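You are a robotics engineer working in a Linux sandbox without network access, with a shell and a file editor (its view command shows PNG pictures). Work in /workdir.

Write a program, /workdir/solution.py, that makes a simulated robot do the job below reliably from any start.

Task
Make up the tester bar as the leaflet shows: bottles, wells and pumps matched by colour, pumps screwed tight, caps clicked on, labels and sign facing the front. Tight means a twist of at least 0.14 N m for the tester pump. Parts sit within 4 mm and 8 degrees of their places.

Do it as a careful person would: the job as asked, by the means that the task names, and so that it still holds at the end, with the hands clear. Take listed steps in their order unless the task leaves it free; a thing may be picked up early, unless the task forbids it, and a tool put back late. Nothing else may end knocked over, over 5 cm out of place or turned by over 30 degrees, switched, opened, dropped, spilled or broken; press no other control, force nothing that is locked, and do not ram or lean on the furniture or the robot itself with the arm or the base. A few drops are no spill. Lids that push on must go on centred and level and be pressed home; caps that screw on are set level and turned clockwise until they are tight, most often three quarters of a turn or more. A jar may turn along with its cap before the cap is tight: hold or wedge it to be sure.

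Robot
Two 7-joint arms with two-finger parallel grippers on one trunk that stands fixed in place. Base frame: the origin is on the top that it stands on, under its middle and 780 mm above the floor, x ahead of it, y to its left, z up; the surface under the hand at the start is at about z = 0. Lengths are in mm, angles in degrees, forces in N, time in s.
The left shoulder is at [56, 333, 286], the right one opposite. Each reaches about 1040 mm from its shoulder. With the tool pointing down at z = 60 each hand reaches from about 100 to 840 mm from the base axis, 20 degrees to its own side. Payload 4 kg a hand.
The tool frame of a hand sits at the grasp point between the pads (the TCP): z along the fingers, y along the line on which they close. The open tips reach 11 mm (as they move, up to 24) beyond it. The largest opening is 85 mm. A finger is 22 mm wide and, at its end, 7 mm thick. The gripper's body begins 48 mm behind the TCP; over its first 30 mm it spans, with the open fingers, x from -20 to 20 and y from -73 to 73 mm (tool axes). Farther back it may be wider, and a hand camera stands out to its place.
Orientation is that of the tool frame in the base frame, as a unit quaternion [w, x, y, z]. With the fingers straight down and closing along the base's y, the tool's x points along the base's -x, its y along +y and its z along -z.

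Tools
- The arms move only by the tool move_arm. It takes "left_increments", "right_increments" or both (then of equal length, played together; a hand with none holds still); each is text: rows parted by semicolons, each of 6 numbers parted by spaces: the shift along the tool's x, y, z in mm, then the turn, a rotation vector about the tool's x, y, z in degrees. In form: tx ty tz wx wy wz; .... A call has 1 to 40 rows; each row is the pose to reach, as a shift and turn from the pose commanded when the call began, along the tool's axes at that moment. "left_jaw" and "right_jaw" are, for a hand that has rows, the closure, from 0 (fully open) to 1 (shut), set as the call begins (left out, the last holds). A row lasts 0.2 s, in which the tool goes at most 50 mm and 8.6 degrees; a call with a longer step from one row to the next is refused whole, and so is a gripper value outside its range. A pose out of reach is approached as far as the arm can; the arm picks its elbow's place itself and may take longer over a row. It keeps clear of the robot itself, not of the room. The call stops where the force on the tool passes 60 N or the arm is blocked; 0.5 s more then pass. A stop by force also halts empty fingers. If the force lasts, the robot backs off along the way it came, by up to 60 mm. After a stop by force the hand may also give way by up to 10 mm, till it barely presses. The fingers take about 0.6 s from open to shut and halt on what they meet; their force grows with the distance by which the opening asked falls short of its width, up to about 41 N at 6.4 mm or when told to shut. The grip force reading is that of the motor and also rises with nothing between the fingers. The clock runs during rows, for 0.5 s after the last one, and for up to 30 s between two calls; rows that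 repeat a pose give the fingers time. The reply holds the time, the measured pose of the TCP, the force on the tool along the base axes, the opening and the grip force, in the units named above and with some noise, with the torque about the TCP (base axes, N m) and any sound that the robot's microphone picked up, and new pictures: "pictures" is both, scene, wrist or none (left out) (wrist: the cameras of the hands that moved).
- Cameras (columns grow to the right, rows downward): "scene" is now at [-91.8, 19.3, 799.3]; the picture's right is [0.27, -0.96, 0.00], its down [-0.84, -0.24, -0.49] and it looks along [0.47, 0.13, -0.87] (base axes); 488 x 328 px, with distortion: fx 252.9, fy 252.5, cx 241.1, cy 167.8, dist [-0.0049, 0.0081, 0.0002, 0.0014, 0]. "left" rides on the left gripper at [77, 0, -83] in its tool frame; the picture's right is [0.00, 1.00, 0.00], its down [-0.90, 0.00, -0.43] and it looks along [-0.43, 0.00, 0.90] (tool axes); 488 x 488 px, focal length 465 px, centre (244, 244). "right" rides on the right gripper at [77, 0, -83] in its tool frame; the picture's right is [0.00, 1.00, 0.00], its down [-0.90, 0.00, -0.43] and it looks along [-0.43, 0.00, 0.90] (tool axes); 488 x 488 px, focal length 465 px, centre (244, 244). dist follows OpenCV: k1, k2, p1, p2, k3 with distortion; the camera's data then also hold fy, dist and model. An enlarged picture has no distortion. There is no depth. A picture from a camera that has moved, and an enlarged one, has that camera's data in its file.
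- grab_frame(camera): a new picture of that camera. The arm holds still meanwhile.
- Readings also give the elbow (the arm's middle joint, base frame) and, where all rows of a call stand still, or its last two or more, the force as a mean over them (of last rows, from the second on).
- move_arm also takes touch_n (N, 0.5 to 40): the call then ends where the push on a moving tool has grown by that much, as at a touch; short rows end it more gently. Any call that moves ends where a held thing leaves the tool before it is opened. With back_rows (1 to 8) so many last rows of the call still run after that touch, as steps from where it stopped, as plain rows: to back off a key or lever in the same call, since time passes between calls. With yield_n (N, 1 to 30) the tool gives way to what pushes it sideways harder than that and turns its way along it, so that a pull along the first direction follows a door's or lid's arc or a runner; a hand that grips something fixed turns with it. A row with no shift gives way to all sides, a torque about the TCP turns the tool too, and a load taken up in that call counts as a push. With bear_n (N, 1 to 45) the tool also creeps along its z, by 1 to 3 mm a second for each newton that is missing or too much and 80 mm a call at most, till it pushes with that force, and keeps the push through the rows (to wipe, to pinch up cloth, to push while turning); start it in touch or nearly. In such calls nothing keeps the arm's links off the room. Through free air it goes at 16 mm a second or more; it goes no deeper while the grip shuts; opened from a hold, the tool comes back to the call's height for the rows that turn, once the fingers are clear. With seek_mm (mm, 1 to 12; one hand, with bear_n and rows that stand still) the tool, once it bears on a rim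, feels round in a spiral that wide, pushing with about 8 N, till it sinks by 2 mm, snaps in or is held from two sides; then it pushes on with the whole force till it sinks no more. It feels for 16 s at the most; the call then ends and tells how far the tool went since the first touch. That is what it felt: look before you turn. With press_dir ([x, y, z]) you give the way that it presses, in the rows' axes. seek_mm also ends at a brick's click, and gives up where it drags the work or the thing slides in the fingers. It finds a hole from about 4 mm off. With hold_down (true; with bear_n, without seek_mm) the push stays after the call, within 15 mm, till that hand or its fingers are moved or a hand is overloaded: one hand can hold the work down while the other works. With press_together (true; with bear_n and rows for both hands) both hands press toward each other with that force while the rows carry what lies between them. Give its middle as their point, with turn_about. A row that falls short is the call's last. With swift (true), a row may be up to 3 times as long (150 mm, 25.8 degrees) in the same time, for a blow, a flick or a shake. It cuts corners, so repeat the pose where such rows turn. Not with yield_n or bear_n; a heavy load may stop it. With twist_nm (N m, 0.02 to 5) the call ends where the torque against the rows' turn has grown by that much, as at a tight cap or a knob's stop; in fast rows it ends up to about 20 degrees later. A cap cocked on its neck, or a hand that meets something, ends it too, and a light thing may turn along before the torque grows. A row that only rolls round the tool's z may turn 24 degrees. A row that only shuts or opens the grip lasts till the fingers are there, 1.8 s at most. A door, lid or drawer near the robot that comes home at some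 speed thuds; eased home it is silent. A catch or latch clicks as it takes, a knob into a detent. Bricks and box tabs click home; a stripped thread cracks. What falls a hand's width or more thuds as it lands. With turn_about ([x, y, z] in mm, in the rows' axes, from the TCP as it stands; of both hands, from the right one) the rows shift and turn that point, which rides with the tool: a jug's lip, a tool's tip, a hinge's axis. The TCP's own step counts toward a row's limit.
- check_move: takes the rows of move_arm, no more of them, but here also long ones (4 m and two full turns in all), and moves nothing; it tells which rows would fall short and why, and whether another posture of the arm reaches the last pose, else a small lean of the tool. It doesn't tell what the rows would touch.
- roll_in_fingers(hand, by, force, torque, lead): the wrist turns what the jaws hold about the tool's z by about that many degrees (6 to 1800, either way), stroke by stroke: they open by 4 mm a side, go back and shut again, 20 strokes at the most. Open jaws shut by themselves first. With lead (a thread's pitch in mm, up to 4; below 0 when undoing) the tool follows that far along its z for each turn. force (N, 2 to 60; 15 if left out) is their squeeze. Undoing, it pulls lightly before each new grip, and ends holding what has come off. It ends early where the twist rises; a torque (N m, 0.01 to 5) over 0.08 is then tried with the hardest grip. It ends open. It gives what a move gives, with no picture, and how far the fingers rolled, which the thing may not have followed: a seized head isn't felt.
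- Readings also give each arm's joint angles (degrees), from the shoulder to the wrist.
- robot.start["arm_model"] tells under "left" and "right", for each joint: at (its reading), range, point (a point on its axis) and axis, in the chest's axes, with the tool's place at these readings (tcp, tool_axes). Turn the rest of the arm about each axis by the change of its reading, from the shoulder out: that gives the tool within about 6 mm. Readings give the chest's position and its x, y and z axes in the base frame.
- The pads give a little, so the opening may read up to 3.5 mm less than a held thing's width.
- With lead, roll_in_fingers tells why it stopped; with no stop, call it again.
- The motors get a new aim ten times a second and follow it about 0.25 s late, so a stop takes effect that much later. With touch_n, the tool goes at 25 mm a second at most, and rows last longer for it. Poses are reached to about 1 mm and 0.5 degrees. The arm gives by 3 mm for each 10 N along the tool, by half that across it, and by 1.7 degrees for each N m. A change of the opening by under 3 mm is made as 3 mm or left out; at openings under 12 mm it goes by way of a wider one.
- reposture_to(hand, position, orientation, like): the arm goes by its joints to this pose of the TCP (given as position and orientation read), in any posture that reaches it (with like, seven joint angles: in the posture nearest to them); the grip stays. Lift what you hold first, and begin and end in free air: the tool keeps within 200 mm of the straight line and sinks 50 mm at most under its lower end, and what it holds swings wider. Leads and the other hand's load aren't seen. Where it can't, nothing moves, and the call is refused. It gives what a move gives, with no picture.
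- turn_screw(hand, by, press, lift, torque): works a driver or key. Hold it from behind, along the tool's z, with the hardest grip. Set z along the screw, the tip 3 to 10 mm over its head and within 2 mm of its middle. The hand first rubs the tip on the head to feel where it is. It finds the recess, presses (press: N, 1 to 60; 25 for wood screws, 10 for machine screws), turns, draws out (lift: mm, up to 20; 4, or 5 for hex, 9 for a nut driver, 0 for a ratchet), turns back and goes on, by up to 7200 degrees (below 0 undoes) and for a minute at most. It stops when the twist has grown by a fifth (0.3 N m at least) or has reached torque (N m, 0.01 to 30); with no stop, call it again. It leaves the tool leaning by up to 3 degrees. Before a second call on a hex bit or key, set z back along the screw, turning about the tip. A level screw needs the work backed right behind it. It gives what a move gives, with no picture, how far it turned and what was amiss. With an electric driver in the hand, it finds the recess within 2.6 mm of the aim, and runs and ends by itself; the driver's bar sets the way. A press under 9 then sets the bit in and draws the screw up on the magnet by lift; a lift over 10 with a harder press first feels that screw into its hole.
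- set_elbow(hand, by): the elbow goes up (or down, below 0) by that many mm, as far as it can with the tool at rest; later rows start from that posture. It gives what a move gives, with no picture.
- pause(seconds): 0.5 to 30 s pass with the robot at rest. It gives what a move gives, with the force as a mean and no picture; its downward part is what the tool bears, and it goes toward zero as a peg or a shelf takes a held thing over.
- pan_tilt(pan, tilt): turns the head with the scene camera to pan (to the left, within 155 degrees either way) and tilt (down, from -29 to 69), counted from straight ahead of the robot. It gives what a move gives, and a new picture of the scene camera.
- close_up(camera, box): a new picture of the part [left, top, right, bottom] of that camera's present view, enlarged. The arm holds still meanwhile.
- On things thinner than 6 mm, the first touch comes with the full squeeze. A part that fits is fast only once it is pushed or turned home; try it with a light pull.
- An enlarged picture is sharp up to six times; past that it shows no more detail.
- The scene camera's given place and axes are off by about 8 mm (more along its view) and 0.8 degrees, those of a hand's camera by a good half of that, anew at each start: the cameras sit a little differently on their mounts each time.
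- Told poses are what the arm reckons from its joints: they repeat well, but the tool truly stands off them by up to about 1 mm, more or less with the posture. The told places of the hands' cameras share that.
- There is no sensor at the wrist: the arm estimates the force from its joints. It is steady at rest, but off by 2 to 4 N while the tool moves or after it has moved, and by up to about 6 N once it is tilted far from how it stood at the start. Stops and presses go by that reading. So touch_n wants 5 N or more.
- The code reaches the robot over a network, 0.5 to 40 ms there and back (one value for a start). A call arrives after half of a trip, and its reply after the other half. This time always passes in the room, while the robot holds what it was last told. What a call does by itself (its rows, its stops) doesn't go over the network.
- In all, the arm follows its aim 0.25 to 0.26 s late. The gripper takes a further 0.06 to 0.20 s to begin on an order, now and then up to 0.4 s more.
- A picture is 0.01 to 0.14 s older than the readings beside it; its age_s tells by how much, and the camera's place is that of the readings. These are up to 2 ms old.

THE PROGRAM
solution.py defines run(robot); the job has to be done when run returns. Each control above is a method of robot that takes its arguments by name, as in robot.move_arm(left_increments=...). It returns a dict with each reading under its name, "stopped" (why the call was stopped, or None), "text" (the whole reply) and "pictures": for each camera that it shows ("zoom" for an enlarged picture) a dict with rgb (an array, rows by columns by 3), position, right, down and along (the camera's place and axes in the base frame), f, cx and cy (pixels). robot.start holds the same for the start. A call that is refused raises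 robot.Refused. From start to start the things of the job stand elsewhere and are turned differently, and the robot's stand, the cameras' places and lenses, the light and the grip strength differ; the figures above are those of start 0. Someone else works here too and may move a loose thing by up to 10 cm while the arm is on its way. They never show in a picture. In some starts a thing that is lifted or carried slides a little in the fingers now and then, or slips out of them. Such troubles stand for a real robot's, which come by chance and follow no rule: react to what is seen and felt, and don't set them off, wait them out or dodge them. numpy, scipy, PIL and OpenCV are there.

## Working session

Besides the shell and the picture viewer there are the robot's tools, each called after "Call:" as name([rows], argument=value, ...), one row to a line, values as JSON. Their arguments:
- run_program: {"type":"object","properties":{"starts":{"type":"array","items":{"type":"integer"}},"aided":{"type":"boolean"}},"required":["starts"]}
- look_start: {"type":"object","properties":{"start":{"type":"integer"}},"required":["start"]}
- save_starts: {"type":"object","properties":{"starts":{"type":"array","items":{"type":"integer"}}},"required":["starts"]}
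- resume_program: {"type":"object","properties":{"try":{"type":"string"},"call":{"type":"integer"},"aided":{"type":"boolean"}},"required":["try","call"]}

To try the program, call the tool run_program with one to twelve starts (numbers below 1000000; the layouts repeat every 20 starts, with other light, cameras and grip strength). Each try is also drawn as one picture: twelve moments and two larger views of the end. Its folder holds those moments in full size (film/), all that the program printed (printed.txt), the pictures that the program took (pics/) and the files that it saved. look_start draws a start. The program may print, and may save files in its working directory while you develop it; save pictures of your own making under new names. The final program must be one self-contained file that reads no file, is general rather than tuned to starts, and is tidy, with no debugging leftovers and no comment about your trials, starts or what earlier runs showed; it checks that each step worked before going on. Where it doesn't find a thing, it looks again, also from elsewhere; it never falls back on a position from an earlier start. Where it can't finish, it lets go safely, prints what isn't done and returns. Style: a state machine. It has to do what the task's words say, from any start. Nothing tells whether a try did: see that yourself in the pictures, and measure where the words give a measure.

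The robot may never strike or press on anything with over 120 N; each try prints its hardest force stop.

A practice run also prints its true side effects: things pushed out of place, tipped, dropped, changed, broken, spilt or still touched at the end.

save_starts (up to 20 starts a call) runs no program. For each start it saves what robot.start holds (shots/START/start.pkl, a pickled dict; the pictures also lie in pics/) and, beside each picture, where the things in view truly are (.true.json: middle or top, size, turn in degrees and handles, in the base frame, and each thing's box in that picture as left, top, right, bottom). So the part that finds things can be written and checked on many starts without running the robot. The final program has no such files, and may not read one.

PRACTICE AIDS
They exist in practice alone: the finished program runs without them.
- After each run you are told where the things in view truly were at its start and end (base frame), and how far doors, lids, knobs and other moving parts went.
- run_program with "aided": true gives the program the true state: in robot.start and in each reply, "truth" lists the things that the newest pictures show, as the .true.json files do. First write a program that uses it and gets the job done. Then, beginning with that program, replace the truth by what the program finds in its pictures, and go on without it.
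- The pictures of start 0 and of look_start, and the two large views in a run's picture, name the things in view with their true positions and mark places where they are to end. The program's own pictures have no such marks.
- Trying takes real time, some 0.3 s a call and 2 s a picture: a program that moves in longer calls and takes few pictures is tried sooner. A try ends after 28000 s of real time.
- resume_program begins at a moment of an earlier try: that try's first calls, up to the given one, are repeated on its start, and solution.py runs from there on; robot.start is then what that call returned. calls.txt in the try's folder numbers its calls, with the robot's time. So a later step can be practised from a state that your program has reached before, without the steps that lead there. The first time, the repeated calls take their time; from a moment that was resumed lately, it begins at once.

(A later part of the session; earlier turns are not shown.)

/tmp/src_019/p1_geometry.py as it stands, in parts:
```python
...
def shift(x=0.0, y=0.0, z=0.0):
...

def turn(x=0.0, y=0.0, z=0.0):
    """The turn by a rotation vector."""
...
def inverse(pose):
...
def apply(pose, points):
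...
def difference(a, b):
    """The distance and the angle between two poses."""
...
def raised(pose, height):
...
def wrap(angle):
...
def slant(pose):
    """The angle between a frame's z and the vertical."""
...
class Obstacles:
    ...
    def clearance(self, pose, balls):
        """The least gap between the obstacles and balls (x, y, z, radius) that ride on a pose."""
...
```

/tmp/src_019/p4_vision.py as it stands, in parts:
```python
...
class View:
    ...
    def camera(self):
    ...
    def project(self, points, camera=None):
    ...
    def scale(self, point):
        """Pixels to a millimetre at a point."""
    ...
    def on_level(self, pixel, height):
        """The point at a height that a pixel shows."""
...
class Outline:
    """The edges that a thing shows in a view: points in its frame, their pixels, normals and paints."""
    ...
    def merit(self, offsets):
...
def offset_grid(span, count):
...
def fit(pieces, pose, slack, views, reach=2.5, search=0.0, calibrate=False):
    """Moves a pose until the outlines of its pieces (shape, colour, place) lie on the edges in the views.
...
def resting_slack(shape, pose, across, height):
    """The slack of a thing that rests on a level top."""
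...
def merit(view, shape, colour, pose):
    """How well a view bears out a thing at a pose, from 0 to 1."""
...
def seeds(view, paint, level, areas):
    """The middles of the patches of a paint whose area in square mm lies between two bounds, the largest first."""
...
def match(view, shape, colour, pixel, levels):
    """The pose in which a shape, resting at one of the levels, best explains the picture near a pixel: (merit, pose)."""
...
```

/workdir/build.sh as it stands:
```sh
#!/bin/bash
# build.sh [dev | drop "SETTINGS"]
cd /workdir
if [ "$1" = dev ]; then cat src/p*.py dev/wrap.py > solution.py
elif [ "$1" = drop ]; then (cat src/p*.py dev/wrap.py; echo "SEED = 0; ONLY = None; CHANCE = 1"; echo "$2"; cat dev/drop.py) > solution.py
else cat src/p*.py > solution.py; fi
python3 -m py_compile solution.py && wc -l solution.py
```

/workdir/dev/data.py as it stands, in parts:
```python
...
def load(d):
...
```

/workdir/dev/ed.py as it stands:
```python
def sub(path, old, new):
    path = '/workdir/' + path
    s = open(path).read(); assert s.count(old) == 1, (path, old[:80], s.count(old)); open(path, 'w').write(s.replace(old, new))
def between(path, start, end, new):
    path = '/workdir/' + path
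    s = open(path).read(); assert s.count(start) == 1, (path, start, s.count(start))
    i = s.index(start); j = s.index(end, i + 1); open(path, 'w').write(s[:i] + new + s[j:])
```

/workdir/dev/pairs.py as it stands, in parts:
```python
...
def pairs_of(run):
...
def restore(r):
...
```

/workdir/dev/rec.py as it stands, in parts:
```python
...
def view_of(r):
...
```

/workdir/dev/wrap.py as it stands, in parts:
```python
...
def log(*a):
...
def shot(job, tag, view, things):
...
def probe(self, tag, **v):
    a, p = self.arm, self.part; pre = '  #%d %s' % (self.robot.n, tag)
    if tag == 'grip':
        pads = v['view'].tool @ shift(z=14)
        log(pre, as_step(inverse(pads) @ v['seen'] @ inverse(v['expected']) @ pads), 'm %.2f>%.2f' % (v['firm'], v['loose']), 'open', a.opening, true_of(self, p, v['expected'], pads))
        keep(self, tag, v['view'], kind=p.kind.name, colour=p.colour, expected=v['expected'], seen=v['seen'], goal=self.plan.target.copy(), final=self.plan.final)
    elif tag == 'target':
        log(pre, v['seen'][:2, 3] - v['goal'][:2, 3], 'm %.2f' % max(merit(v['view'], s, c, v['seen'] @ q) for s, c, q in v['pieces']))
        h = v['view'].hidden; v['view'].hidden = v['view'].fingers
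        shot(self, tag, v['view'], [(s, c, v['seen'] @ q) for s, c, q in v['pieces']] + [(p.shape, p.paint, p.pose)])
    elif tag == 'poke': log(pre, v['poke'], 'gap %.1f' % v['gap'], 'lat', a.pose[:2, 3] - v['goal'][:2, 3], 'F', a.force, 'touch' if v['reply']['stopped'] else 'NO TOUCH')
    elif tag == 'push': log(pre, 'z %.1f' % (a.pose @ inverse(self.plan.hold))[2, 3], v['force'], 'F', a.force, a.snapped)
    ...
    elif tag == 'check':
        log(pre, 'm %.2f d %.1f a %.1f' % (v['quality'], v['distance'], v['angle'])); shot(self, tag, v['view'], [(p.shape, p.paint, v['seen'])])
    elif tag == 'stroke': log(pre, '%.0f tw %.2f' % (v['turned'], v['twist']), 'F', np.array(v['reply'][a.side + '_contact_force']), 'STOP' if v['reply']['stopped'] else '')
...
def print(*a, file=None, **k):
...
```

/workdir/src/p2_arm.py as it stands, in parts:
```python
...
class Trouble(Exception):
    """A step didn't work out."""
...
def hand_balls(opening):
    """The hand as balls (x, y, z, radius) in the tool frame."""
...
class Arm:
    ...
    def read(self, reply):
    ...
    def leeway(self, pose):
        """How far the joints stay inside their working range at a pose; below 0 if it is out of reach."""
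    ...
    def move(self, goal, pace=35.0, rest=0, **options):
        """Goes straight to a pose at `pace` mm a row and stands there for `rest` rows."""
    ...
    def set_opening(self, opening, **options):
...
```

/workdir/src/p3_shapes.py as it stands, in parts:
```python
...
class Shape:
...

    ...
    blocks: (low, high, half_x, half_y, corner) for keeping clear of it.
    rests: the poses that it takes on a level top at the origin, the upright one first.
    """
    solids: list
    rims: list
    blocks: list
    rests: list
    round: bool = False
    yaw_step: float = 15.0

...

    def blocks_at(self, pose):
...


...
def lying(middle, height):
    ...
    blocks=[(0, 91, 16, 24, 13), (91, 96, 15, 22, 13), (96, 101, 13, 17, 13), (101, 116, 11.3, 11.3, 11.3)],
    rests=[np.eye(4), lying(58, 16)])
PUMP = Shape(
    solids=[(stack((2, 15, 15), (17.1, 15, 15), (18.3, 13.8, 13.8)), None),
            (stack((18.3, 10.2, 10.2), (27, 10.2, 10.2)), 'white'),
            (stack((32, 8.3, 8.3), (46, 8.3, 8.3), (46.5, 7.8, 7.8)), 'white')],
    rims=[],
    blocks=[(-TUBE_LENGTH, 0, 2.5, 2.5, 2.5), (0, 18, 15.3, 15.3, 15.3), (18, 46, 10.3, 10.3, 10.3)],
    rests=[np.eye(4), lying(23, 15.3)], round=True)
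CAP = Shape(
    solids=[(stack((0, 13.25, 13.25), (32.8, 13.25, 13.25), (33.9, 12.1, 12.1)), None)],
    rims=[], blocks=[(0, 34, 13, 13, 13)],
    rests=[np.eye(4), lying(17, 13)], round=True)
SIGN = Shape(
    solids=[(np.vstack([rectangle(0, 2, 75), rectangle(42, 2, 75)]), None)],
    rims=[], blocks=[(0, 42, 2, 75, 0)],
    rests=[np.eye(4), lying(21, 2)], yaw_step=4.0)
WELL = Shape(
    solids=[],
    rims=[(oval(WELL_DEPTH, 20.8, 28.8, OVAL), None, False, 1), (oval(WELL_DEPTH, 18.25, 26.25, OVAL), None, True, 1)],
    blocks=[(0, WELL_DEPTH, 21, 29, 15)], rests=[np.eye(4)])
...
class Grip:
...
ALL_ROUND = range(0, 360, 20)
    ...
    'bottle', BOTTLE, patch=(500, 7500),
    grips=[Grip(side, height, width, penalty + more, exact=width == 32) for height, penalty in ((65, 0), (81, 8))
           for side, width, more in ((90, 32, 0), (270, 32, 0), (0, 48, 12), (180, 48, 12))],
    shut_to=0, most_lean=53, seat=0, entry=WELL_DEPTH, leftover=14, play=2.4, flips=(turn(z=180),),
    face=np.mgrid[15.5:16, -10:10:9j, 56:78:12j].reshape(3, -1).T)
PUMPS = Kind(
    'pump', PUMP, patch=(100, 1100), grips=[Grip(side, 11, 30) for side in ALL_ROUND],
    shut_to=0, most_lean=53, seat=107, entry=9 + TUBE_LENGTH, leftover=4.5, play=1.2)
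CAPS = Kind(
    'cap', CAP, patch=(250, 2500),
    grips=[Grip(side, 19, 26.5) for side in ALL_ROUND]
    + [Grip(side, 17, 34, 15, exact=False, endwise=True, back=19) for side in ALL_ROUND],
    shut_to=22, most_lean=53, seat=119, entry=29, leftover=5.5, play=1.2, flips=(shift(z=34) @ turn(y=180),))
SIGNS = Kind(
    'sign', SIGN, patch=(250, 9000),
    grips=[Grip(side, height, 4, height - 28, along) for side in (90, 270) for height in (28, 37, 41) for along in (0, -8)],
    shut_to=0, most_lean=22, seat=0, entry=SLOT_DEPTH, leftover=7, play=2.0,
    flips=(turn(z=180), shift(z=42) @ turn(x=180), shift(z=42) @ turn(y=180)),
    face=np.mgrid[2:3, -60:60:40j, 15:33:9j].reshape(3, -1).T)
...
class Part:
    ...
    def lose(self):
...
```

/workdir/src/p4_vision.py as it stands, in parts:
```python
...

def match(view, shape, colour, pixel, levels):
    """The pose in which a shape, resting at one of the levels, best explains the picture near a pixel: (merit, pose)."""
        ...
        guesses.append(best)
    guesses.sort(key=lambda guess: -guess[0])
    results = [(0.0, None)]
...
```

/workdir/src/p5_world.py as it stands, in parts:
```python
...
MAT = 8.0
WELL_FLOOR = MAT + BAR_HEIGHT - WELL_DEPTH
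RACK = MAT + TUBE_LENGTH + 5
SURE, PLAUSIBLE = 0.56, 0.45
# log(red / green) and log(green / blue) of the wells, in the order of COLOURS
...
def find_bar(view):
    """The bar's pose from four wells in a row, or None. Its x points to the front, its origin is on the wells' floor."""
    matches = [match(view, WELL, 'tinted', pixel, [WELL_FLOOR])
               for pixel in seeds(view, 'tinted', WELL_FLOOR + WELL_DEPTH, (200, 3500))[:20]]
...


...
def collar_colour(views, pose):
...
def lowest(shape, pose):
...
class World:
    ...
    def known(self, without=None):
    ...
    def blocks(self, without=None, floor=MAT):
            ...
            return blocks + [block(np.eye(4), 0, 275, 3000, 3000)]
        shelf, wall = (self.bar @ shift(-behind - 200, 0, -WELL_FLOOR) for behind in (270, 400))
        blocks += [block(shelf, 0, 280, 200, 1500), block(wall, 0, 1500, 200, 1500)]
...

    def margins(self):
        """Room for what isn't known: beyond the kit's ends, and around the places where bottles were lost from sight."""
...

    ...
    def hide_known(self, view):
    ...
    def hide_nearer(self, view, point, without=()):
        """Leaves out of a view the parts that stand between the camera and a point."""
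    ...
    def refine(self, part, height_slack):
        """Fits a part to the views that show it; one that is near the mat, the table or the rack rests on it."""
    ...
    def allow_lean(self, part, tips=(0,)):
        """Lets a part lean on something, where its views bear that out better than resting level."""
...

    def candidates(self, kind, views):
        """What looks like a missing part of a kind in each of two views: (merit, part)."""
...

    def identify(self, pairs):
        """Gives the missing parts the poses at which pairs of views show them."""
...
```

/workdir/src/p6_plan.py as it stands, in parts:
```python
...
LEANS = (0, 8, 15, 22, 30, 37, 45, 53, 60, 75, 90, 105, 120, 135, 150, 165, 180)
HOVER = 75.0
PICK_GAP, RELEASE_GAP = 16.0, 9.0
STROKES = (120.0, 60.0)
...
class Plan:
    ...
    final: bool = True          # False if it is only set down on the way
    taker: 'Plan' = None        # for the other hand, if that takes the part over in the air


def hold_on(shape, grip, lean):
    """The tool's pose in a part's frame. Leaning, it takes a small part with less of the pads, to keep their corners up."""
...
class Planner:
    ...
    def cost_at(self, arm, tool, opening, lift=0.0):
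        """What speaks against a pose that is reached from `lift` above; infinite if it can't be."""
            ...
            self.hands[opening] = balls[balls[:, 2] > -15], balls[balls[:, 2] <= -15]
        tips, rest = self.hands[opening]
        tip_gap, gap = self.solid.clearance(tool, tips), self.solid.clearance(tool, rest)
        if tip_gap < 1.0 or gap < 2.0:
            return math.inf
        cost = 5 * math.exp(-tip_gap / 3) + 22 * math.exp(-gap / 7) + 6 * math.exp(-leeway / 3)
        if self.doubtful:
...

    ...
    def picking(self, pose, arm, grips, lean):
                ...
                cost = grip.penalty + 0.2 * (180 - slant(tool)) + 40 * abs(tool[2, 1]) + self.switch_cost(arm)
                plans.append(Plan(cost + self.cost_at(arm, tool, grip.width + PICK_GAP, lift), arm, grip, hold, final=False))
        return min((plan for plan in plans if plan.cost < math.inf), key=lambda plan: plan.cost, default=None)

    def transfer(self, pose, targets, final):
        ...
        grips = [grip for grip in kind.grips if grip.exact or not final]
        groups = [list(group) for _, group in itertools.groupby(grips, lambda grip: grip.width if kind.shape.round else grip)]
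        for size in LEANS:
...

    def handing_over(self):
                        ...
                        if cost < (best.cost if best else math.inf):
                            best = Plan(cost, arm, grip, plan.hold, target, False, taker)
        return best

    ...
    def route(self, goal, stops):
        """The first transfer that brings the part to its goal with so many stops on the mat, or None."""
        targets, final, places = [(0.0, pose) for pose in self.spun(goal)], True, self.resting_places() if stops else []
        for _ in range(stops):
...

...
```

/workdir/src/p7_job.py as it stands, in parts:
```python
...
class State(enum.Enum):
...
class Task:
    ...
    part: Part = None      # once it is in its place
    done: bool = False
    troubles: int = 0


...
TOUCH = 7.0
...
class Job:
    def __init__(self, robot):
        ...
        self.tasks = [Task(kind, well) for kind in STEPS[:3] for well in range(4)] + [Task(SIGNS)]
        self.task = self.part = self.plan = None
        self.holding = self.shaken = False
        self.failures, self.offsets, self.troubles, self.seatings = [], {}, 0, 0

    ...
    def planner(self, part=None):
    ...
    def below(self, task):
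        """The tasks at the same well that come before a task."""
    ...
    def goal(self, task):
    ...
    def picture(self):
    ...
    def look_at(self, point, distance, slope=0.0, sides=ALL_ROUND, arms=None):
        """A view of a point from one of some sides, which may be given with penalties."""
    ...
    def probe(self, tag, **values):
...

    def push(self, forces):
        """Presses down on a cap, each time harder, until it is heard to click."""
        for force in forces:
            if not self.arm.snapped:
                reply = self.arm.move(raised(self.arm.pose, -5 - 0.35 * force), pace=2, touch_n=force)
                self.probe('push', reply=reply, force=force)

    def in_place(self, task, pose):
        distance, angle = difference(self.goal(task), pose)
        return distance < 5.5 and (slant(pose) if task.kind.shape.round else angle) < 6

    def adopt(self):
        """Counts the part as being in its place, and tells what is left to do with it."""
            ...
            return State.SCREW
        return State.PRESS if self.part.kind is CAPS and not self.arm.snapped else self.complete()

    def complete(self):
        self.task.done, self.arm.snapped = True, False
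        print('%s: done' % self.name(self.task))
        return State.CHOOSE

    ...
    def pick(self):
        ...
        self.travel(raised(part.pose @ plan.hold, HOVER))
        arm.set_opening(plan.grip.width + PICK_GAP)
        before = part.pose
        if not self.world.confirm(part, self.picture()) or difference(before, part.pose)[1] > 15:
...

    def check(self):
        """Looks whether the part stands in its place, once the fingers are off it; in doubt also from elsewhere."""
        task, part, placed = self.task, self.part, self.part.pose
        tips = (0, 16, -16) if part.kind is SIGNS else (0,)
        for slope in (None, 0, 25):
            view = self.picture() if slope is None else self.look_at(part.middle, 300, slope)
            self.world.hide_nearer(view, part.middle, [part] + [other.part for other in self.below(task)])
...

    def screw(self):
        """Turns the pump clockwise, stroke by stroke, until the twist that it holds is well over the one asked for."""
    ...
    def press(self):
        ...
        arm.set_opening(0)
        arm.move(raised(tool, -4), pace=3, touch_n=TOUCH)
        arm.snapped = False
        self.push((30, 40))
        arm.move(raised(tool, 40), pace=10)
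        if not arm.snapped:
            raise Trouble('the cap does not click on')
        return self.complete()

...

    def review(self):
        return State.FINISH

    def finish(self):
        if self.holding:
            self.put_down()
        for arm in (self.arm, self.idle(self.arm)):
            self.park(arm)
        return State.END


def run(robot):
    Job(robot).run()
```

```bash
cd /workdir && cat > /tmp/e1.py <<'EOF'
exec(open('/workdir/dev/ed.py').read())
P='src/p7_job.py'
between(P,'''    def check(self):''','''    def screw(self):''','''    def check(self):
        """Looks whether the part stands in its place, once the fingers are off it."""
        self.verify(self.task, self.part, (None, 0, 25))
        return self.adopt()

''')
sub(P,'''    def adopt(self):''','''    def verify(self, task, part, slopes):
        """Makes sure that a part is in its place, with one view after another; the slope None is the present view."""
        tips, rocking = ((0, 16, -16), 2) if part.kind is SIGNS else ((0,), 0)
        frame, spreads = resting_slack(part.shape, part.pose, 2, 0)
        slack = frame, np.add(spreads, [0, 0, 0, 0, rocking, 0])
        for slope in slopes:
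            view = self.picture() if slope is None else self.look_at(part.middle, 300, slope)
            self.world.hide_nearer(view, part.middle, [part] + [other.part for other in self.below(task)])
            guesses = [fit(part.pieces, part.pose @ turn(y=tip), slack, [view], 2.0, 4.0) for tip in tips]
            seen = max(guesses, key=lambda guess: merit(view, part.shape, part.paint, guess))
            plausible = merit(view, part.shape, part.paint, seen) > PLAUSIBLE
            self.probe('check', part=part, seen=seen, view=view, quality=merit(view, part.shape, part.paint, seen), off=difference(self.goal(task), seen))
            if plausible and self.in_place(task, seen):
                part.pose = seen
                return
        if plausible:
            part.pose, part.loose = seen, True
        else:
            part.lose()
        raise Trouble('the %s is not in its place' % part)

    def adopt(self):''')
sub(P,'''        return State.PRESS if self.part.kind is CAPS and not self.arm.snapped else self.complete()
''','''        return State.PRESS if self.part.kind is CAPS and not self.task.clicked else self.complete()
''')
sub(P,'''        self.task.done, self.arm.snapped = True, False
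''','''        self.task.done = True
''')
sub(P,'''    done: bool = False
''','''    clicked: bool = False
    done: bool = False
''')
between(P,'''    def push(self, forces):''','''    def in_place(''','''    def push(self, forces):
        """Presses down on a cap, each time harder, until it is heard to click."""
        for force in forces:
            if not self.arm.snapped:
                reply = self.arm.move(raised(self.arm.pose, -5 - 0.35 * force), pace=2, touch_n=force)
                self.probe('push', reply=reply, force=force)
        self.task.clicked = self.arm.snapped

''')
sub(P,'''        arm.move(raised(tool, -4), pace=3, touch_n=TOUCH)
        arm.snapped = False
        self.push((30, 40))
        arm.move(raised(tool, 40), pace=10)
        if not arm.snapped:
''','''        arm.snapped = False
        arm.move(raised(tool, -4), pace=3, touch_n=TOUCH)
        self.push((30, 40))
        arm.move(raised(tool, 40), pace=10)
        if not task.clicked:
''')
between(P,'''    def review(self):''','''    def finish(self):''','''    def review(self):
        """Looks once more at the caps, which stand on all the rest, and at the sign; what has gone is put back."""
        while self.unreviewed:
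            task = self.unreviewed.pop()
            if task.done:
                try:
                    self.verify(task, task.part, (None, 20, 0))
                except Trouble:
                    if task.part.loose:
                        task.part, task.done = None, False
                    raise
        return State.FINISH

''')
sub(P,'''        self.task = self.part = self.plan = None
''','''        self.unreviewed = [task for task in self.tasks if task.kind in (CAPS, SIGNS)]
        self.task = self.part = self.plan = None
''')
sub('dev/wrap.py',"""log(pre, 'm %.2f d %.1f a %.1f' % (v['quality'], v['distance'], v['angle'])); shot(self, tag, v['view'], [(p.shape, p.paint, v['seen'])])""","""p = v['part']; log(pre, p, 'm %.2f d %.1f a %.1f' % (v['quality'], *v['off'])); shot(self, tag, v['view'], [(p.shape, p.paint, v['seen'])])""")
EOF
python3 /tmp/e1.py && ./build.sh dev; cat dev/lg.sh; grep -vE "poke|target|stroke|closed|grip " runs/021_start0/log.txt | cut -c1-200 | sed -n 1,60p
```

```text
2121 solution.py
#!/bin/bash
# brief log: lg.sh RUN [from] [to]
grep -vE "stroke|closed|SCREW|: done|RECOVER|^[a-z]+: |target |check |hollow_ev|print_ev" /workdir/runs/$1/log.txt | sed -E 's/ cpu=[0-9]+//; s/ t=[0-9]+//; s/ F \[[^]]*\]//; s/ lat \[[^]]*\]//; s/ +/ /g; s/move_arm //' | cut -c1-150 | sed -n "${2:-5},${3:-999}p"
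#4 t=4 cpu=0 SURVEY 
  right mount [-1.3 -4.2 -1.6 -0.4  0.2 -0.1] bar [259.4 270.6  23.4] -179.8
  left mount [-1.4 -1.1 -1.5  0.1  0.1  0.3] bar [260.4 269.6  24.1] 179.8
  ['brown', 'orange', 'yellow', 'green'] leaflet [422.  238.8   0.1] clutter [([353.0, -143.0], [17.0, 12.0]), ([257.0, -313.0], [30.0, 18.0]), ([355.0, -269.0], [13.0, 18.0]), ([419.0, -207.0], [73.0
  brown bottle [335.4 614.4  66. ] | orange bottle [413.3 609.2  66. ] | yellow bottle [339.9 524.4  66. ] | green bottle [415.1 521.1  66. ] | brown pump [ 440.3 -170.5  118. ] | orange pump [ 370.1 
   print_evidence 1.00
   print_evidence 1.00
#93 t=173 cpu=19 PICK left yellow bottle at [340.  524.3  66. ] slant 0 w32.65 cost 11 lean 0/0 side 110/90 final well 2
  #106 way 0 160
  FORCED DROP yellow bottle foot at [260.8 349.2  81.1]
TROUBLE #109 carry dropped
carry: dropped
#109 t=198 cpu=19 RECOVER 
  #118 bar 0.72 0.79 0.6 0.01
  #134 IDENT yellow bottle [259.3 338.6 108.9] slant 0 m 0.71 TRUE [([260.0, 339.0, 108.0], 0)]
  #143 examined yellow bottle [259.5 338.4 108.3] slant 0 m [0.74, 0.67, 0.76, 0.66] TRUE [ 0.5  0.6 -0.3] tilt 0
   print_evidence -1.00
#148 t=259 cpu=22 PICK left yellow bottle at [259.5 338.4 108.3] slant 0 w32.65 cost 9 lean 15/15 side 99/90 final well 2
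  #161 way 0 160
  #178 check m 0.76 d 0.5 a 0.5
bottle of the yellow well: done
#185 t=310 cpu=23 PICK left orange bottle at [413.  609.4  66. ] slant 0 w32.65 cost 18 lean 37/37 side 74/90 final well 1
  #198 way 0 200
  #215 check m 0.68 d 0.4 a 2.0
bottle of the orange well: done
#223 t=365 cpu=24 PICK left orange pump at [ 370.1 -171.2  121. ] slant 1 w30.11 cost 5 lean 1/0 side -40/-0 final well 1
  #234 way 55.0 278
  FORCED DROP orange pump foot at [ 354.3 -134.7  193.6]
   #237 heard: thud
TROUBLE #237 carry dropped
carry: dropped
#237 t=386 cpu=25 RECOVER 
  #246 bar 0.73 0.79 0.5 0.04
  #260 IDENT orange pump [431.9  -5.5  15. ] slant 90 m 0.65 TRUE [([431.0, -5.0, 15.0], 90)]
  #270 examined orange pump [408.  29.  15.] slant 90 m [0.63, 0.63, 0.25, 0.62] TRUE [-0.9  0.8  0. ] tilt 90
#270 t=445 cpu=29 PICK left yellow pump at [ 438.7 -240.8  121. ] slant 0 w30.11 cost 6 lean 8/8 side -120/120 final well 2
  #284 way 55.0 280
  FORCED DROP yellow pump foot at [ 414.2 -197.4  213.7]
   #287 heard: thud
TROUBLE #287 carry dropped
carry: dropped
#287 t=469 cpu=29 RECOVER 
  #297 bar 0.71 0.8 0.6 0.02
  #311 IDENT yellow pump [ 395.2 -459.8   15. ] slant 90 m 0.83 TRUE [([431.0, -5.0, 15.0], 90), ([396.0, -459.0, 15.0], 90)]
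  #328 examined yellow pump [ 398.2 -417.8   15. ] slant 90 m [0.81, 0.84, 0.59, 0.7] TRUE [0.3 0.9 0. ] tilt 90
#328 t=535 cpu=33 PICK right yellow pump at [ 398.2 -417.8   15. ] slant 90 w30.11 cost 36 lean 37/53 side -93/-60 final well 2
  #341 way 55.0 274
  #368 check m 0.75 d 3.4 a 120.0
#368 t=591 cpu=34 SCREW 
pump of the yellow well: done
TROUBLE #433 choose no pump can be got for its place
choose: no pump can be got for its place
#433 t=703 cpu=35 RECOVER 
  #439 bar 0.48 0.77 1.5 0.02
TROUBLE #443 choose no pump can be got for its place
choose: no pump can be got for its place
#443 t=718 cpu=36 RECOVER 
  #449 bar 0.58 0.77 1.2 0.02
TROUBLE #453 choose no pump can be got for its place
choose: no pump can be got for its place
```

```bash
cd /workdir && cat > /tmp/t1.py <<'EOF'
exec(open('/workdir/dev/pairs.py').read())
import pickle
def exams(run):
    out=[]
    with open('/workdir/runs/%s/exam.pkl'%run,'rb') as f:
        while True:
            try: out.append(pickle.load(f))
            except EOFError: return out
ims=[]
for run,n in (('021_start0',270),('021_start16',None)):
    for e in exams(run):
        print(run,e['n'],e['kind'],e['colour'],e['pose'][:3,3],e['pose'][:3,2]*100)
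        if e['n']==n or n is None and e['kind'] in('bottle','pump'):
            ims.append(np.hstack([cv2.imdecode(v['png'],1)[:,:,::-1] for v in e['views'][:4:2]]))
cv2.imwrite('/tmp/m.jpg',cv2.resize(np.vstack([np.hstack(ims[0:2]),np.hstack((ims+ims)[2:4])]),None,fx=.75,fy=.75))
EOF
python3 /tmp/t1.py
```

```text
021_start0 143 bottle yellow [259.4 338.4  50.3] [  0.2  -0.  100. ]
021_start0 270 pump orange [421.  10.  15.] [-56.7  82.4   0. ]
021_start0 328 pump yellow [ 396.8 -440.7   15. ] [ 6.  99.8  0. ]
021_start0 534 cap blue [216.1 162.4  22.9] [  0.   0. 100.]
021_start0 792 sign red [259.   81.2  31.9] [ -1.6 -31.8  94.8]
021_start16 143 bottle yellow [318.6 381.8  24.5] [-0.1 99.9 -4.8]
021_start16 262 pump orange [224.  213.3  41.5] [ 10.7  98.1 -16.4]
021_start16 337 sign red [261.7 365.4   8.4] [ 1.1 19.1 98.1]
021_start16 371 sign red [262.2 375.   50.5] [ -5.4 -99.8   4.1]
```

View /tmp/m.jpg

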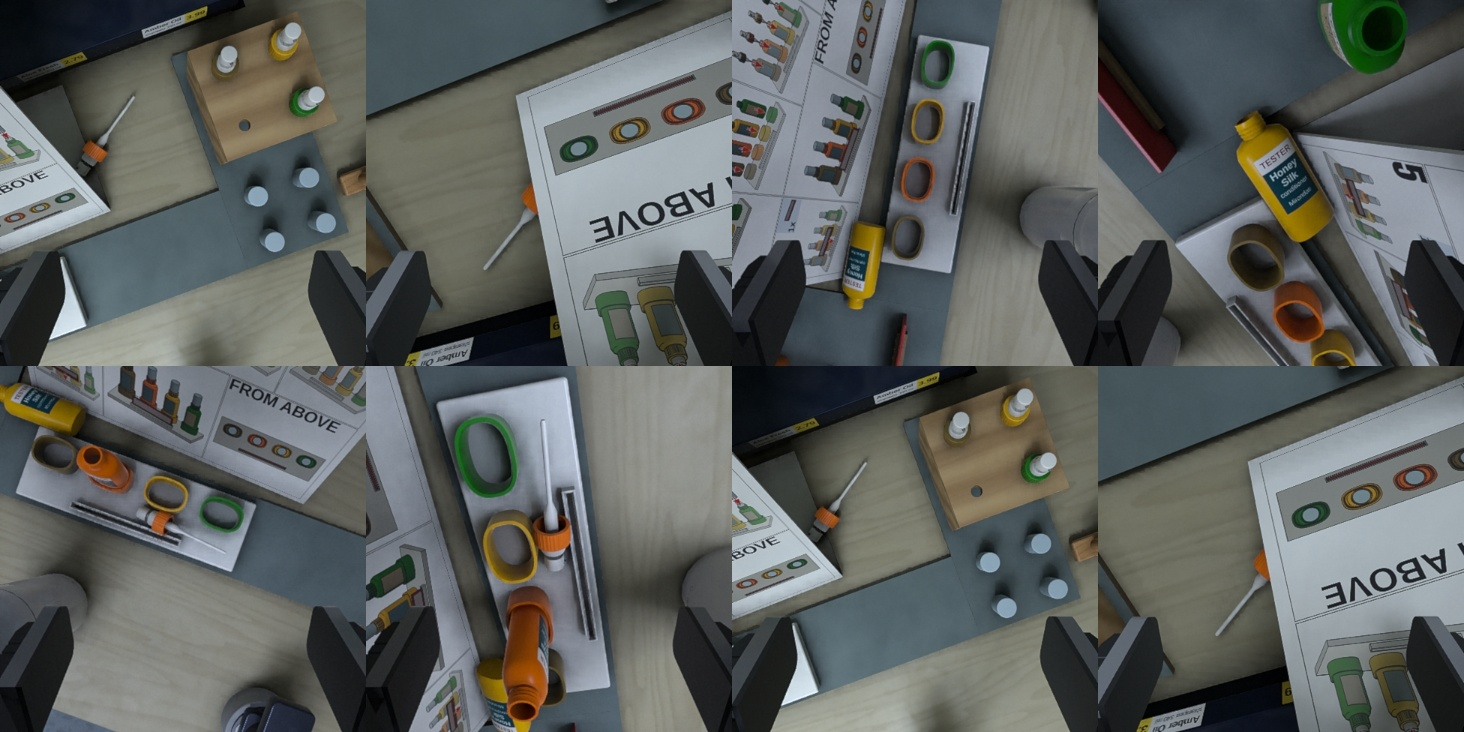

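```bash
cd /workdir && for r in runs/0{0,1}*_start*; do [ -f $r/log.txt ] && { n=$(grep -c PICK $r/log.txt); s=$(grep -E "TROUBLE.*(fingers|left the|stop)|thud|STOP .*(left the|leaves|slip)" $r/log.txt | cut -c1-110 | head -4 | tr '\n' ';'); echo "$(basename $r) picks=$n $s"; }; done | awk '$2!="picks=0"' | cut -c1-330 | tail -45
```

```text
012_start0 picks=8 
013_start0 picks=16 
014_start1 picks=14    #834 reposture_to STOP stopped (left hand): the held thing left the tool; the commanded pose  heard: thud;TROUBLE #834 carry the left arm was stopped on its way (stopped (left hand): the held thing left the tool; the;
014_start11 picks=18    #147 move_arm STOP stopped in row 8 (left hand): the held thing left the tool; the comman heard: thud;TROUBLE #147 carry the left arm fell short of its aim (stopped in row 8 (left hand): the held thing left the t;   #607 move_arm STOP stopped in row 4 (left hand): the held thing left the tool; the comman 
014_start3 picks=17 
014_start8 picks=6 TROUBLE #845 screw the right arm was stopped on its way (stopped (right hand): the force on the tool passed it;
018_start14 picks=12    #629 move_arm STOP stopped in row 4 (right hand): the held thing left the tool; the comma heard: thud L [17;TROUBLE #629 carry the right arm fell short of its aim (stopped in row 4 (right hand): the held thing left the;   #1136 reposture_to STOP stopped (left hand): the held thing left the tool; the comma
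018_start2 picks=15    #848 reposture_to STOP stopped (right hand): the held thing left the tool; the commanded pose heard: thud L;TROUBLE #848 carry the right arm was stopped on its way (stopped (right hand): the held thing left the tool; t;
018_start4 picks=5 
018_start5 picks=14 
018_start6 picks=15 
018_start8 picks=14 
019_start1 picks=21    #738 move_arm STOP stopped in row 10 (left hand): the held thing left the tool; the comma  L [279.9, 2.0, 6;TROUBLE #738 carry the left arm fell short of its aim (stopped in row 10 (left hand): the held thing left the ;TROUBLE #775 pick the fingers did not close well on the blue cap;   #1052 move_arm STOP 
019_start14 picks=18    #260 move_arm STOP stopped in row 8 (left hand): the held thing left the tool; the comman  L [202.1, -24.6,;TROUBLE #260 carry the left arm fell short of its aim (stopped in row 8 (left hand): the held thing left the t;   #326 move_arm STOP stopped in row 2 (left hand): the held thing left the tool; the c
019_start4 picks=15 
019_start8 picks=14 
```

```bash
cd /workdir && for r in 014_start1 014_start11 018_start14 018_start2 019_start1 019_start14; do echo == $r; grep -E "PICK|held thing left the tool;.*L |IDENT" runs/$r/log.txt | grep -v TROUBLE | grep -B1 -A1 "left the tool" | sed -E 's/ cpu=[0-9]+//; s/stopped.*the comma[a-z ]*//; s/ +/ /g; s/cost.*//' | grep -v '^--' | cut -c1-150; done
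```

```text
== 014_start1
== 014_start11
== 018_start14
#609 t=785 PICK right orange bottle at [173.4 -64.1 66. ] slant 0 w32 
 #629 move_arm STOP : thud L [170.6, 709.8, 379.9] R [171.9, -60.8, 259.0]
#655 t=862 PICK right orange bottle at [173.3 -61.4 66. ] slant 0 w32 
#1124 t=1591 PICK left red sign at [195.7 525.6 29. ] slant 0 w4 
 #1136 reposture_to STOP : thud L [302.9, 466.6, 357.7] R [170.2, -710.3, 380.5]
== 018_start2
#825 t=1319 PICK right blue cap at [ 219.2 -233.3 21.3] slant 90 w26 
 #848 reposture_to STOP : thud L [170.0, 709.6, 379.3] R [295.4, -39.9, 218.8]
#878 t=1405 PICK left blue cap at [201.1 -89.5 21.2] slant 90 w26 
== 019_start1
#723 t=1137 PICK left blue cap at [ 280.2 -167.7 25. ] slant 0 w26.69 
 #738 move_arm STOP L [279.9, 2.0, 68.8] R [170.1, -710.2, 379.8]
#761 t=1188 PICK left blue cap at [280.6 -51.9 25. ] slant 0 w26.69 
#1032 t=1579 PICK right red sign at [243.8 -8.8 29. ] slant 0 w4.41 
 #1052 move_arm STOP L [170.3, 710.5, 379.6] R [244.5, -9.3, 82.7]
#1069 t=1641 PICK right red sign at [245. -9.5 29. ] slant 0 w4.41 
 #1082 move_arm STOP L [170.3, 710.5, 379.6] R [245.5, -10.0, 82.8]
#1099 t=1686 PICK right red sign at [245.2 -9.7 29. ] slant 0 w4.41 
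 #1112 move_arm STOP L [170.3, 710.5, 379.6] R [245.6, -9.6, 83.6]
#1129 t=1731 PICK right red sign at [245. -10.1 29. ] slant 0 w4.41 
== 019_start14
#247 t=403 PICK left green bottle at [195.8 -60.2 66. ] slant 0 w32.65 
 #260 move_arm STOP L [202.1, -24.6, 132.4] R [169.8, -709.7, 379.8]
#277 t=445 PICK left green bottle at [240.1 -0.4 23.9] slant 90 w48.65 
#311 t=496 PICK left green bottle at [196.6 -60.3 23.9] slant 90 w48.65 
 #326 move_arm STOP L [195.1, -76.6, 108.6] R [169.9, -709.7, 379.7]
#344 t=544 PICK left green bottle at [196.9 -63.1 23.9] slant 90 w48.65 
```

```bash
cd /workdir && cat >> dev/pairs.py <<'EOF'
def exams(run):
    out=[]
    with open('/workdir/runs/%s/exam.pkl'%run,'rb') as f:
        while True:
            try: out.append(pickle.load(f))
            except EOFError: return out
def case(run,n):
    "world after the examine call n"
    e=[e for e in exams(run) if e['n']==n][0]; r=[r for r in pairs_of(run) if r['n']<n][-1]
    job,_=restore(r); p=[p for p in job.world.parts if p.kind.name==e['kind'] and p.colour==e['colour'] and (p.kind is not CAPS or job.world.parts.index(p) in r['missing'])][0]
    p.pose=e['pose']; p.views=[view_of(v) for v in e['views']]; return job,p,e
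def say(plan,p):
    if plan is None: return 'None'
    return '%s h%d w%d cost %.0f lean %.0f/%.0f %s'%(plan.arm.side,plan.grip.height,plan.grip.width,plan.cost,180-slant(p.pose@plan.hold),180-slant(plan.target@plan.hold),plan.final)
EOF
cat > /tmp/t2.py <<'EOF'
exec(open('/workdir/dev/pairs.py').read())
for run,n in (('021_start0',270),('021_start16',143),('021_start16',262)):
    job,p,e=case(run,n); w=job.world; pl=job.planner(p)
    print(run,n,p,p.pose[:3,3],'leaflet',None if w.leaflet is None else w.leaflet[:3,3], [ (t['centre'],t['tilt']) for t in e['truth'] if t['name'] in ('tester '+p.kind.name,) and np.linalg.norm(t['centre']-p.middle)<70])
    blocks=w.blocks(p,min(MAT,lowest(p.shape,p.pose)))
    for g in p.kind.grips:
      for lean in LEANS:
        for sg in (1,-1):
          tool=p.pose@hold_on(p.shape,g,sg*lean)
          if slant(tool)>150 and abs(tool[2,1])<0.2 and lean in (75,90,105):
            b=hand_balls(g.width+16); tips,rest=b[b[:,2]>-15],b[b[:,2]<=-15]
            c=[(Obstacles([k]).clearance(tool,tips),Obstacles([k]).clearance(tool,rest)) for k in blocks]; c=np.array(c)
            print('  ',g.side,g.height,sg*lean,'tip %.0f @%d rest %.0f @%d'%(c[:,0].min(),c[:,0].argmin(),c[:,1].min(),c[:,1].argmin()),[round(a.leeway(tool)) for a in w.arms]) if sg>0 else 0
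    print([(i,inverse(k[0])[:3,3].round().tolist()) for i,k in enumerate(blocks)][6:24])
EOF
python3 /tmp/t2.py
```

```text
021_start0 270 orange pump [421.  10.  15.] leaflet [325.  237.1   0.1] [([431.0, -5.0, 15.0], 90)]
   180 11 75 tip -27 @22 rest -40 @20 [36, -1]
   180 11 90 tip -21 @22 rest -32 @20 [28, 25]
   180 11 105 tip -19 @22 rest -21 @20 [28, 49]
[(6, [-55.0, 0.0, 100.0]), (7, [-90.0, 0.0, 450.0]), (8, [60.0, -330.0, 125.0]), (9, [60.0, -330.0, 475.0]), (10, [60.0, 330.0, 125.0]), (11, [60.0, 330.0, 475.0]), (12, [730.0, 268.0, 140.0]), (13, [860.0, 268.0, 750.0]), (14, [243.0, 270.0, 16.0]), (15, [205.0, 270.0, 30.0]), (16, [261.0, 387.0, 37.0]), (17, [260.0, 309.0, 37.0]), (18, [260.0, 231.0, 37.0]), (19, [260.0, 153.0, 37.0]), (20, [412.0, 239.0, 127.0]), (21, [490.0, 240.0, 133.0]), (22, [435.0, 239.0, 30.0]), (23, [335.0, 615.0, 54.0])]
021_start16 143 yellow bottle [318.6 381.8  24.5] leaflet [328.8 253.5  -0.8] [([317.0, 440.0, 20.0], 90)]
   0 65 75 tip -15 @20 rest -19 @20 [-1, 23]
   0 65 90 tip -15 @20 rest -19 @20 [-1, 17]
   0 65 105 tip -15 @20 rest -20 @20 [-1, 12]
   0 81 75 tip -12 @20 rest -7 @22 [-1, 25]
   0 81 90 tip -14 @20 rest -16 @20 [-1, 18]
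   0 81 105 tip -15 @20 rest -20 @20 [-1, 12]
[(6, [-55.0, 0.0, 100.0]), (7, [-90.0, 0.0, 450.0]), (8, [60.0, -330.0, 125.0]), (9, [60.0, -330.0, 475.0]), (10, [60.0, 330.0, 125.0]), (11, [60.0, 330.0, 475.0]), (12, [731.0, 268.0, 139.0]), (13, [861.0, 268.0, 749.0]), (14, [244.0, 270.0, 15.0]), (15, [206.0, 270.0, 29.0]), (16, [262.0, 387.0, 36.0]), (17, [261.0, 309.0, 36.0]), (18, [261.0, 231.0, 36.0]), (19, [261.0, 153.0, 36.0]), (20, [416.0, 249.0, 126.0]), (21, [494.0, 246.0, 132.0]), (22, [439.0, 248.0, 29.0]), (23, [337.0, 615.0, 54.0])]
021_start16 262 orange pump [224.  213.3  41.5] leaflet [328.8 253.5  -0.8] [([221.0, 195.0, 49.0], 104)]
   180 11 75 tip -15 @18 rest -8 @29 [0, -13]
   180 11 90 tip -13 @18 rest 8 @30 [0, -12]
   180 11 105 tip -12 @18 rest 24 @18 [3, -5]
[(6, [-55.0, 0.0, 100.0]), (7, [-90.0, 0.0, 450.0]), (8, [60.0, -330.0, 125.0]), (9, [60.0, -330.0, 475.0]), (10, [60.0, 330.0, 125.0]), (11, [60.0, 330.0, 475.0]), (12, [731.0, 268.0, 139.0]), (13, [861.0, 268.0, 749.0]), (14, [244.0, 270.0, 15.0]), (15, [206.0, 270.0, 29.0]), (16, [262.0, 387.0, 36.0]), (17, [261.0, 309.0, 36.0]), (18, [261.0, 231.0, 36.0]), (19, [261.0, 153.0, 36.0]), (20, [416.0, 249.0, 126.0]), (21, [494.0, 246.0, 132.0]), (22, [439.0, 248.0, 29.0]), (23, [337.0, 614.0, 54.0])]
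```

```bash
cd /workdir && cp -r src /tmp/src_021 && cat > /tmp/e2.py <<'EOF'
exec(open('/workdir/dev/ed.py').read())
P='src/p3_shapes.py'
sub(P,'''    rests: the poses that it takes on a level top at the origin, the upright one first.
''','''    rests: the poses that it takes on a level top at the origin, the upright one first.
    leans: turns (about x, about y) that stand for the ways in which it may lean on something.
''')
sub(P,'''    rests: list
    round''','''    rests: list
    leans: tuple = ()
    round''')
sub(P,'''    rests=[np.eye(4), lying(58, 16)])''','''    rests=[np.eye(4), lying(58, 16)], leans=((0, 30), (0, 60), (0, 115), (0, 165), (35, 0), (80, 0)))''')
sub(P,'''    rests=[np.eye(4), lying(23, 15.3)], round=True)''','''    rests=[np.eye(4), lying(23, 15.3)], leans=((0, 30), (0, 60), (0, 120), (0, 155)), round=True)''')
sub(P,'''    rests=[np.eye(4), lying(17, 13)], round=True)''','''    rests=[np.eye(4), lying(17, 13)], leans=((0, 30), (0, 60)), round=True)''')
sub(P,'''    rests=[np.eye(4), lying(21, 2)], yaw_step=4.0)''','''    rests=[np.eye(4), lying(21, 2)], leans=((0, 30), (0, 60), (20, 90), (45, 90)), yaw_step=4.0)''')
sub(P,'''    grips=[Grip(side, height, width, penalty + more, exact=width == 32) for height, penalty in ((65, 0), (81, 8))
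           for side, width, more in ((90, 32, 0), (270, 32, 0), (0, 48, 12), (180, 48, 12))],
''','''    grips=[Grip(side, height, width, penalty + more, exact=width == 32 and height > 60)
           for height, penalty in ((65, 0), (81, 8), (45, 8), (20, 16))
           for side, width, more in ((90, 32, 0), (270, 32, 0), (0, 48, 12), (180, 48, 12))]
    + [Grip(side, 109, 22.5, 40, exact=False) for side in range(0, 360, 45)],
''')
sub(P,'''    'pump', PUMP, patch=(100, 1100), grips=[Grip(side, 11, 30) for side in ALL_ROUND],
''','''    'pump', PUMP, patch=(100, 1100),
    grips=[Grip(side, 11, 30) for side in ALL_ROUND] + [Grip(side, 39, 17, 20, exact=False) for side in ALL_ROUND]
    + [Grip(side, height, 5, 40, exact=False) for height in (-20, -45, -72) for side in ALL_ROUND],
''')
P='src/p4_vision.py'
between(P,'''def match(view''','''    guesses.sort(key''','''def match(view, shape, colour, pixel, rests):
    """Which of some poses, moved and turned about the vertical, best explains the picture near a pixel: (merit, pose)."""
    guesses = []
    for rest in rests:
        upright = slant(rest) == 0
        span = 1 if shape.round and upright else 180 if upright or slant(rest) == 90 and shape in (CAP, SIGN) else 360
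        middle = apply(rest, shape.middle)
        spot = view.on_level(pixel, middle[2])
        offsets = offset_grid(22 * view.scale(spot), 23)
        best = (0.0, None)
        for yaw in np.arange(0, span, shape.yaw_step):
            stance = turn(z=yaw) @ shift(*-middle) @ rest
            merits = Outline(view, shape, colour, shift(*spot) @ stance, spacing=6.0).merit(offsets)
            if merits.max() > best[0]:
                best = merits.max(), shift(*view.on_level(pixel + offsets[merits.argmax()], spot[2])) @ stance
        guesses.append(best)
''')
sub(P,'''        upright = slant(rest) == 0
        span = 1 if shape.round and upright else 180 if upright or slant(rest) == 90 and shape in (CAP, SIGN) else 360
''','''        upright, level = slant(rest) < 1, abs(rest[2, 0]) > 0.99
        span = 1 if shape.round and upright else 180 if upright or level and shape in (CAP, SIGN) else 360
''')
P='src/p5_world.py'
sub(P,'''match(view, WELL, 'tinted', pixel, [WELL_FLOOR])''','''match(view, WELL, 'tinted', pixel, [shift(z=WELL_FLOOR)])''')
between(P,'''    def candidates(self''','''    def identify(self''','''    def locate(self, part, pixel, rests):
        """Gives a part the pose that its two views agree on, from a pixel in the first. Returns the merit."""
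        view, other = part.views
        quality, part.pose = match(view, part.shape, part.paint, pixel, rests)
        if quality < 0.8 * PLAUSIBLE:
            return 0.0
        ray = part.middle - view.camera[:3, 3]
        slid = [shift(*ray * rise / ray[2]) @ part.pose for rise in np.arange(-16, 40, 2.0)]
        part.pose = max(slid, key=lambda pose: Outline(other, part.shape, part.paint, pose).merit(np.zeros((1, 2)))[0])
        self.refine(part, 5)
        self.allow_lean(part)
        merits = [merit(each, part.shape, part.paint, part.pose) for each in part.views]
        return np.mean(merits) if min(merits) > PLAUSIBLE else 0.0

    def candidates(self, kind, views):
        """What looks like a missing part of a kind in both of two views: (merit, part). One that was lost may lean."""
        missing = [part for part in self.parts if part.kind is kind and part.pose is None]
        paints = ['white'] * (kind is PUMPS) + sorted({part.colour for part in missing})
        shape, level, found = kind.shape, 90 if kind in (PUMPS, CAPS) else 35, []
        tries = [[raised(rest, height) for rest in shape.rests
                  for height in [MAT, WELL_FLOOR + kind.seat] + [RACK] * (kind in (PUMPS, CAPS))]]
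        if any(part.former is not None for part in missing):
            tries.append([shift(z=50) @ turn(*lean) @ shift(*-shape.middle) for lean in shape.leans])
        for rests, (view, other) in itertools.product(tries, (views, views[::-1])):
            self.hide_known(view)
            starts = [(paint, pixel) for paint in paints for pixel in seeds(view, paint, level, kind.patch)[:8]
                      if self.before_shelf(view.on_level(pixel, level + 60))]
            view.hidden, other.hidden = view.fingers, other.fingers
            for colour, pixel in starts:
                if any(np.linalg.norm(view.project(twin.middle) - pixel) < 15 * view.scale(twin.middle) for _, twin in found):
                    continue
                part = Part(kind, colour, views=[view, other])
                quality = self.locate(part, pixel, rests)
                if quality > SURE and self.before_shelf(part.middle):
                    part.colour, part.views = collar_colour(views, part.pose) if kind is PUMPS else colour, list(views)
                    found.append((quality, part))
        return found

''')
sub(P,'''    def margins(self):''','''    def before_shelf(self, point):
        return apply(inverse(self.bar), point)[0] > -SHELF_BEHIND

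    def margins(self):''')
sub(P,'''for behind in (270, 400))''','''for behind in (SHELF_BEHIND, WALL_BEHIND))''')
sub(P,'''SURE, PLAUSIBLE = ''','''SHELF_BEHIND, WALL_BEHIND = 270.0, 400.0
SURE, PLAUSIBLE = ''')
P='src/p6_plan.py'
sub(P,'''PICK_GAP, RELEASE_GAP = 16.0, 9.0''','''PICK_GAP, TIGHT_GAP, RELEASE_GAP = 16.0, 6.0, 9.0''')
sub(P,'''    taker: 'Plan' = None        # for the other hand, if that takes the part over in the air
''','''    gap: float = PICK_GAP       # how much wider than the part the fingers come down around it
    taker: 'Plan' = None        # for the other hand, if that takes the part over in the air
''')
sub(P,'''                plans.append(Plan(cost + self.cost_at(arm, tool, grip.width + PICK_GAP, lift), arm, grip, hold, final=False))
        return min((plan for plan in plans if plan.cost < math.inf), key=lambda plan: plan.cost, default=None)
''','''                for gap, penalty in ((PICK_GAP, 0), (TIGHT_GAP, 20)):
                    risk = self.cost_at(arm, tool, grip.width + gap, lift)
                    if risk < math.inf:
                        plans.append(Plan(cost + penalty + risk, arm, grip, hold, final=False, gap=gap))
                        break
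        return min(plans, key=lambda plan: plan.cost, default=None)
''')
sub(P,'''best = Plan(cost, arm, grip, plan.hold, target, False, taker)''','''best = Plan(cost, arm, grip, plan.hold, target, False, plan.gap, taker)''')
sub(P,'''lambda grip: grip.width if kind.shape.round else grip)''','''lambda grip: grip.height if kind.shape.round else grip)''')
sub(P,'''        tips, rest = self.hands[opening]
        tip_gap, gap = self.solid.clearance(tool, tips), self.solid.clearance(tool, rest)
        if tip_gap < 1.0 or gap < 2.0:
            return math.inf
''','''        tips, rest = self.hands[opening]
        tip_gap, gap = self.solid.clearance(tool, tips), self.solid.clearance(tool, rest)
        if tip_gap < 1.0 or gap < 2.0 or lift and self.solid.clearance(raised(tool, HOVER / 2), rest) < 2.0:
            return math.inf
''')
sub(P,'''        targets, final, places = [(0.0, pose)''','''        loose = [entry for part in self.world.known(self.part) if part.loose for entry in part.shape.blocks_at(part.pose)]
        if loose and not stops and Obstacles(loose).clearance(goal, self.part.shape.balls) < -4:
            return None
        targets, final, places = [(0.0, pose)''')
P='src/p7_job.py'
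sub(P,'''        arm.set_opening(plan.grip.width + PICK_GAP)
        before = part.pose''','''        arm.set_opening(plan.grip.width + plan.gap)
        before = part.pose''')
EOF
python3 /tmp/e2.py && cat > /tmp/t3.py <<'EOF'
exec(open('/workdir/dev/pairs.py').read())
for run,n,task in (('021_start0',270,5),('021_start16',143,2),('021_start16',262,5)):
    job,p,e=case(run,n); w=job.world; pl=job.planner(p); t0=time.time()
    print(run,n,p,[say(pl.route(job.goal(job.tasks[task]),s),p) for s in range(3)],time.time()-t0)
EOF
python3 /tmp/t3.py
```

```text
021_start0 270 orange pump ['None', 'left h-20 w5 cost 92 lean 20/0 False', 'None'] 1.4203205108642578
021_start16 143 yellow bottle ['None', 'None', 'None'] 1.6470372676849365
021_start16 262 orange pump ['None', 'left h-72 w5 cost 76 lean 6/15 False', 'None'] 1.1368544101715088
```

```bash
cd /workdir && cat > /tmp/t2.py <<'EOF'
exec(open('/workdir/dev/pairs.py').read())
for run,n in (('021_start16',143),):
    job,p,e=case(run,n); w=job.world; pl=job.planner(p)
    blocks=w.blocks(p,min(MAT,lowest(p.shape,p.pose)))
    for g in p.kind.grips:
      for lean in LEANS:
        for sg in (1,-1):
          tool=p.pose@hold_on(p.shape,g,sg*lean)
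          if slant(tool)>120 and abs(tool[2,1])<0.45 and g.height>100:
            b=hand_balls(g.width+6); tips,rest=b[b[:,2]>-15],b[b[:,2]<=-15]
            c=[(Obstacles([k]).clearance(tool,tips),Obstacles([k]).clearance(tool,rest)) for k in blocks]; c=np.array(c)
            print('  ',g.side,g.height,sg*lean,'tip %.0f @%d rest %.0f @%d'%(c[:,0].min(),c[:,0].argmin(),c[:,1].min(),c[:,1].argmin()),[round(a.leeway(tool)) for a in w.arms])
    print([(i,inverse(k[0])[:3,3].round().tolist()) for i,k in enumerate(blocks)][20:])
EOF
python3 /tmp/t2.py | cut -c1-600
```

```text
   0 109 37 tip -1 @0 rest -45 @23 [-1, 16]
   0 109 45 tip -1 @0 rest -39 @26 [-1, 18]
   0 109 53 tip -1 @0 rest -26 @23 [-1, 21]
   0 109 60 tip -0 @0 rest -13 @23 [-1, 24]
   0 109 75 tip 1 @0 rest -0 @31 [-1, 28]
   0 109 90 tip 3 @0 rest 2 @31 [-1, 20]
   0 109 105 tip 1 @0 rest -8 @20 [-1, 14]
   0 109 120 tip -0 @0 rest -13 @20 [-1, 10]
   0 109 135 tip -1 @0 rest -18 @20 [21, 9]
   0 109 150 tip -1 @0 rest -23 @20 [17, 12]
   180 109 -37 tip -1 @0 rest -45 @23 [-1, 31]
   180 109 -45 tip -1 @0 rest -39 @26 [-1, 38]
   180 109 -53 tip -1 @0 rest -25 @23 [-1, 42]
   180 109 -60 tip -0 @0 rest -27 @23 [-1, 38]
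   180 109 -75 tip 1 @0 rest -20 @23 [-1, 28]
   180 109 -90 tip 3 @0 rest 2 @31 [-1, 20]
   180 109 -105 tip 1 @0 rest -8 @20 [-1, 14]
   180 109 -120 tip -0 @0 rest -13 @20 [-1, 10]
   180 109 -135 tip -1 @0 rest -18 @20 [21, 5]
   180 109 -150 tip -1 @0 rest -23 @20 [17, -7]
[(20, [416.0, 249.0, 126.0]), (21, [494.0, 246.0, 132.0]), (22, [439.0, 248.0, 29.0]), (23, [337.0, 615.0, 54.0]), (24, [337.0, 615.0, 102.0]), (25, [337.0, 615.0, 106.0]), (26, [337.0, 615.0, 116.0]), (27, [414.0, 610.0, 54.0]), (28, [414.0, 610.0, 102.0]), (29, [414.0, 610.0, 106.0]), (30, [414.0, 610.0, 116.0]), (31, [416.0, 522.0, 54.0]), (32, [416.0, 522.0, 102.0]), (33, [416.0, 522.0, 106.0]), (34, [416.0, 522.0, 116.0]), (35, [439.0, -173.0, 56.0]), (36, [439.0, -173.0, 107.0]), (37, [439.0, -173.0, 130.0]), (38, [370.0, -173.0, 56.0]), (39, [370.0, -173.0, 107.0]), (40, [370.0, -173.0,
```

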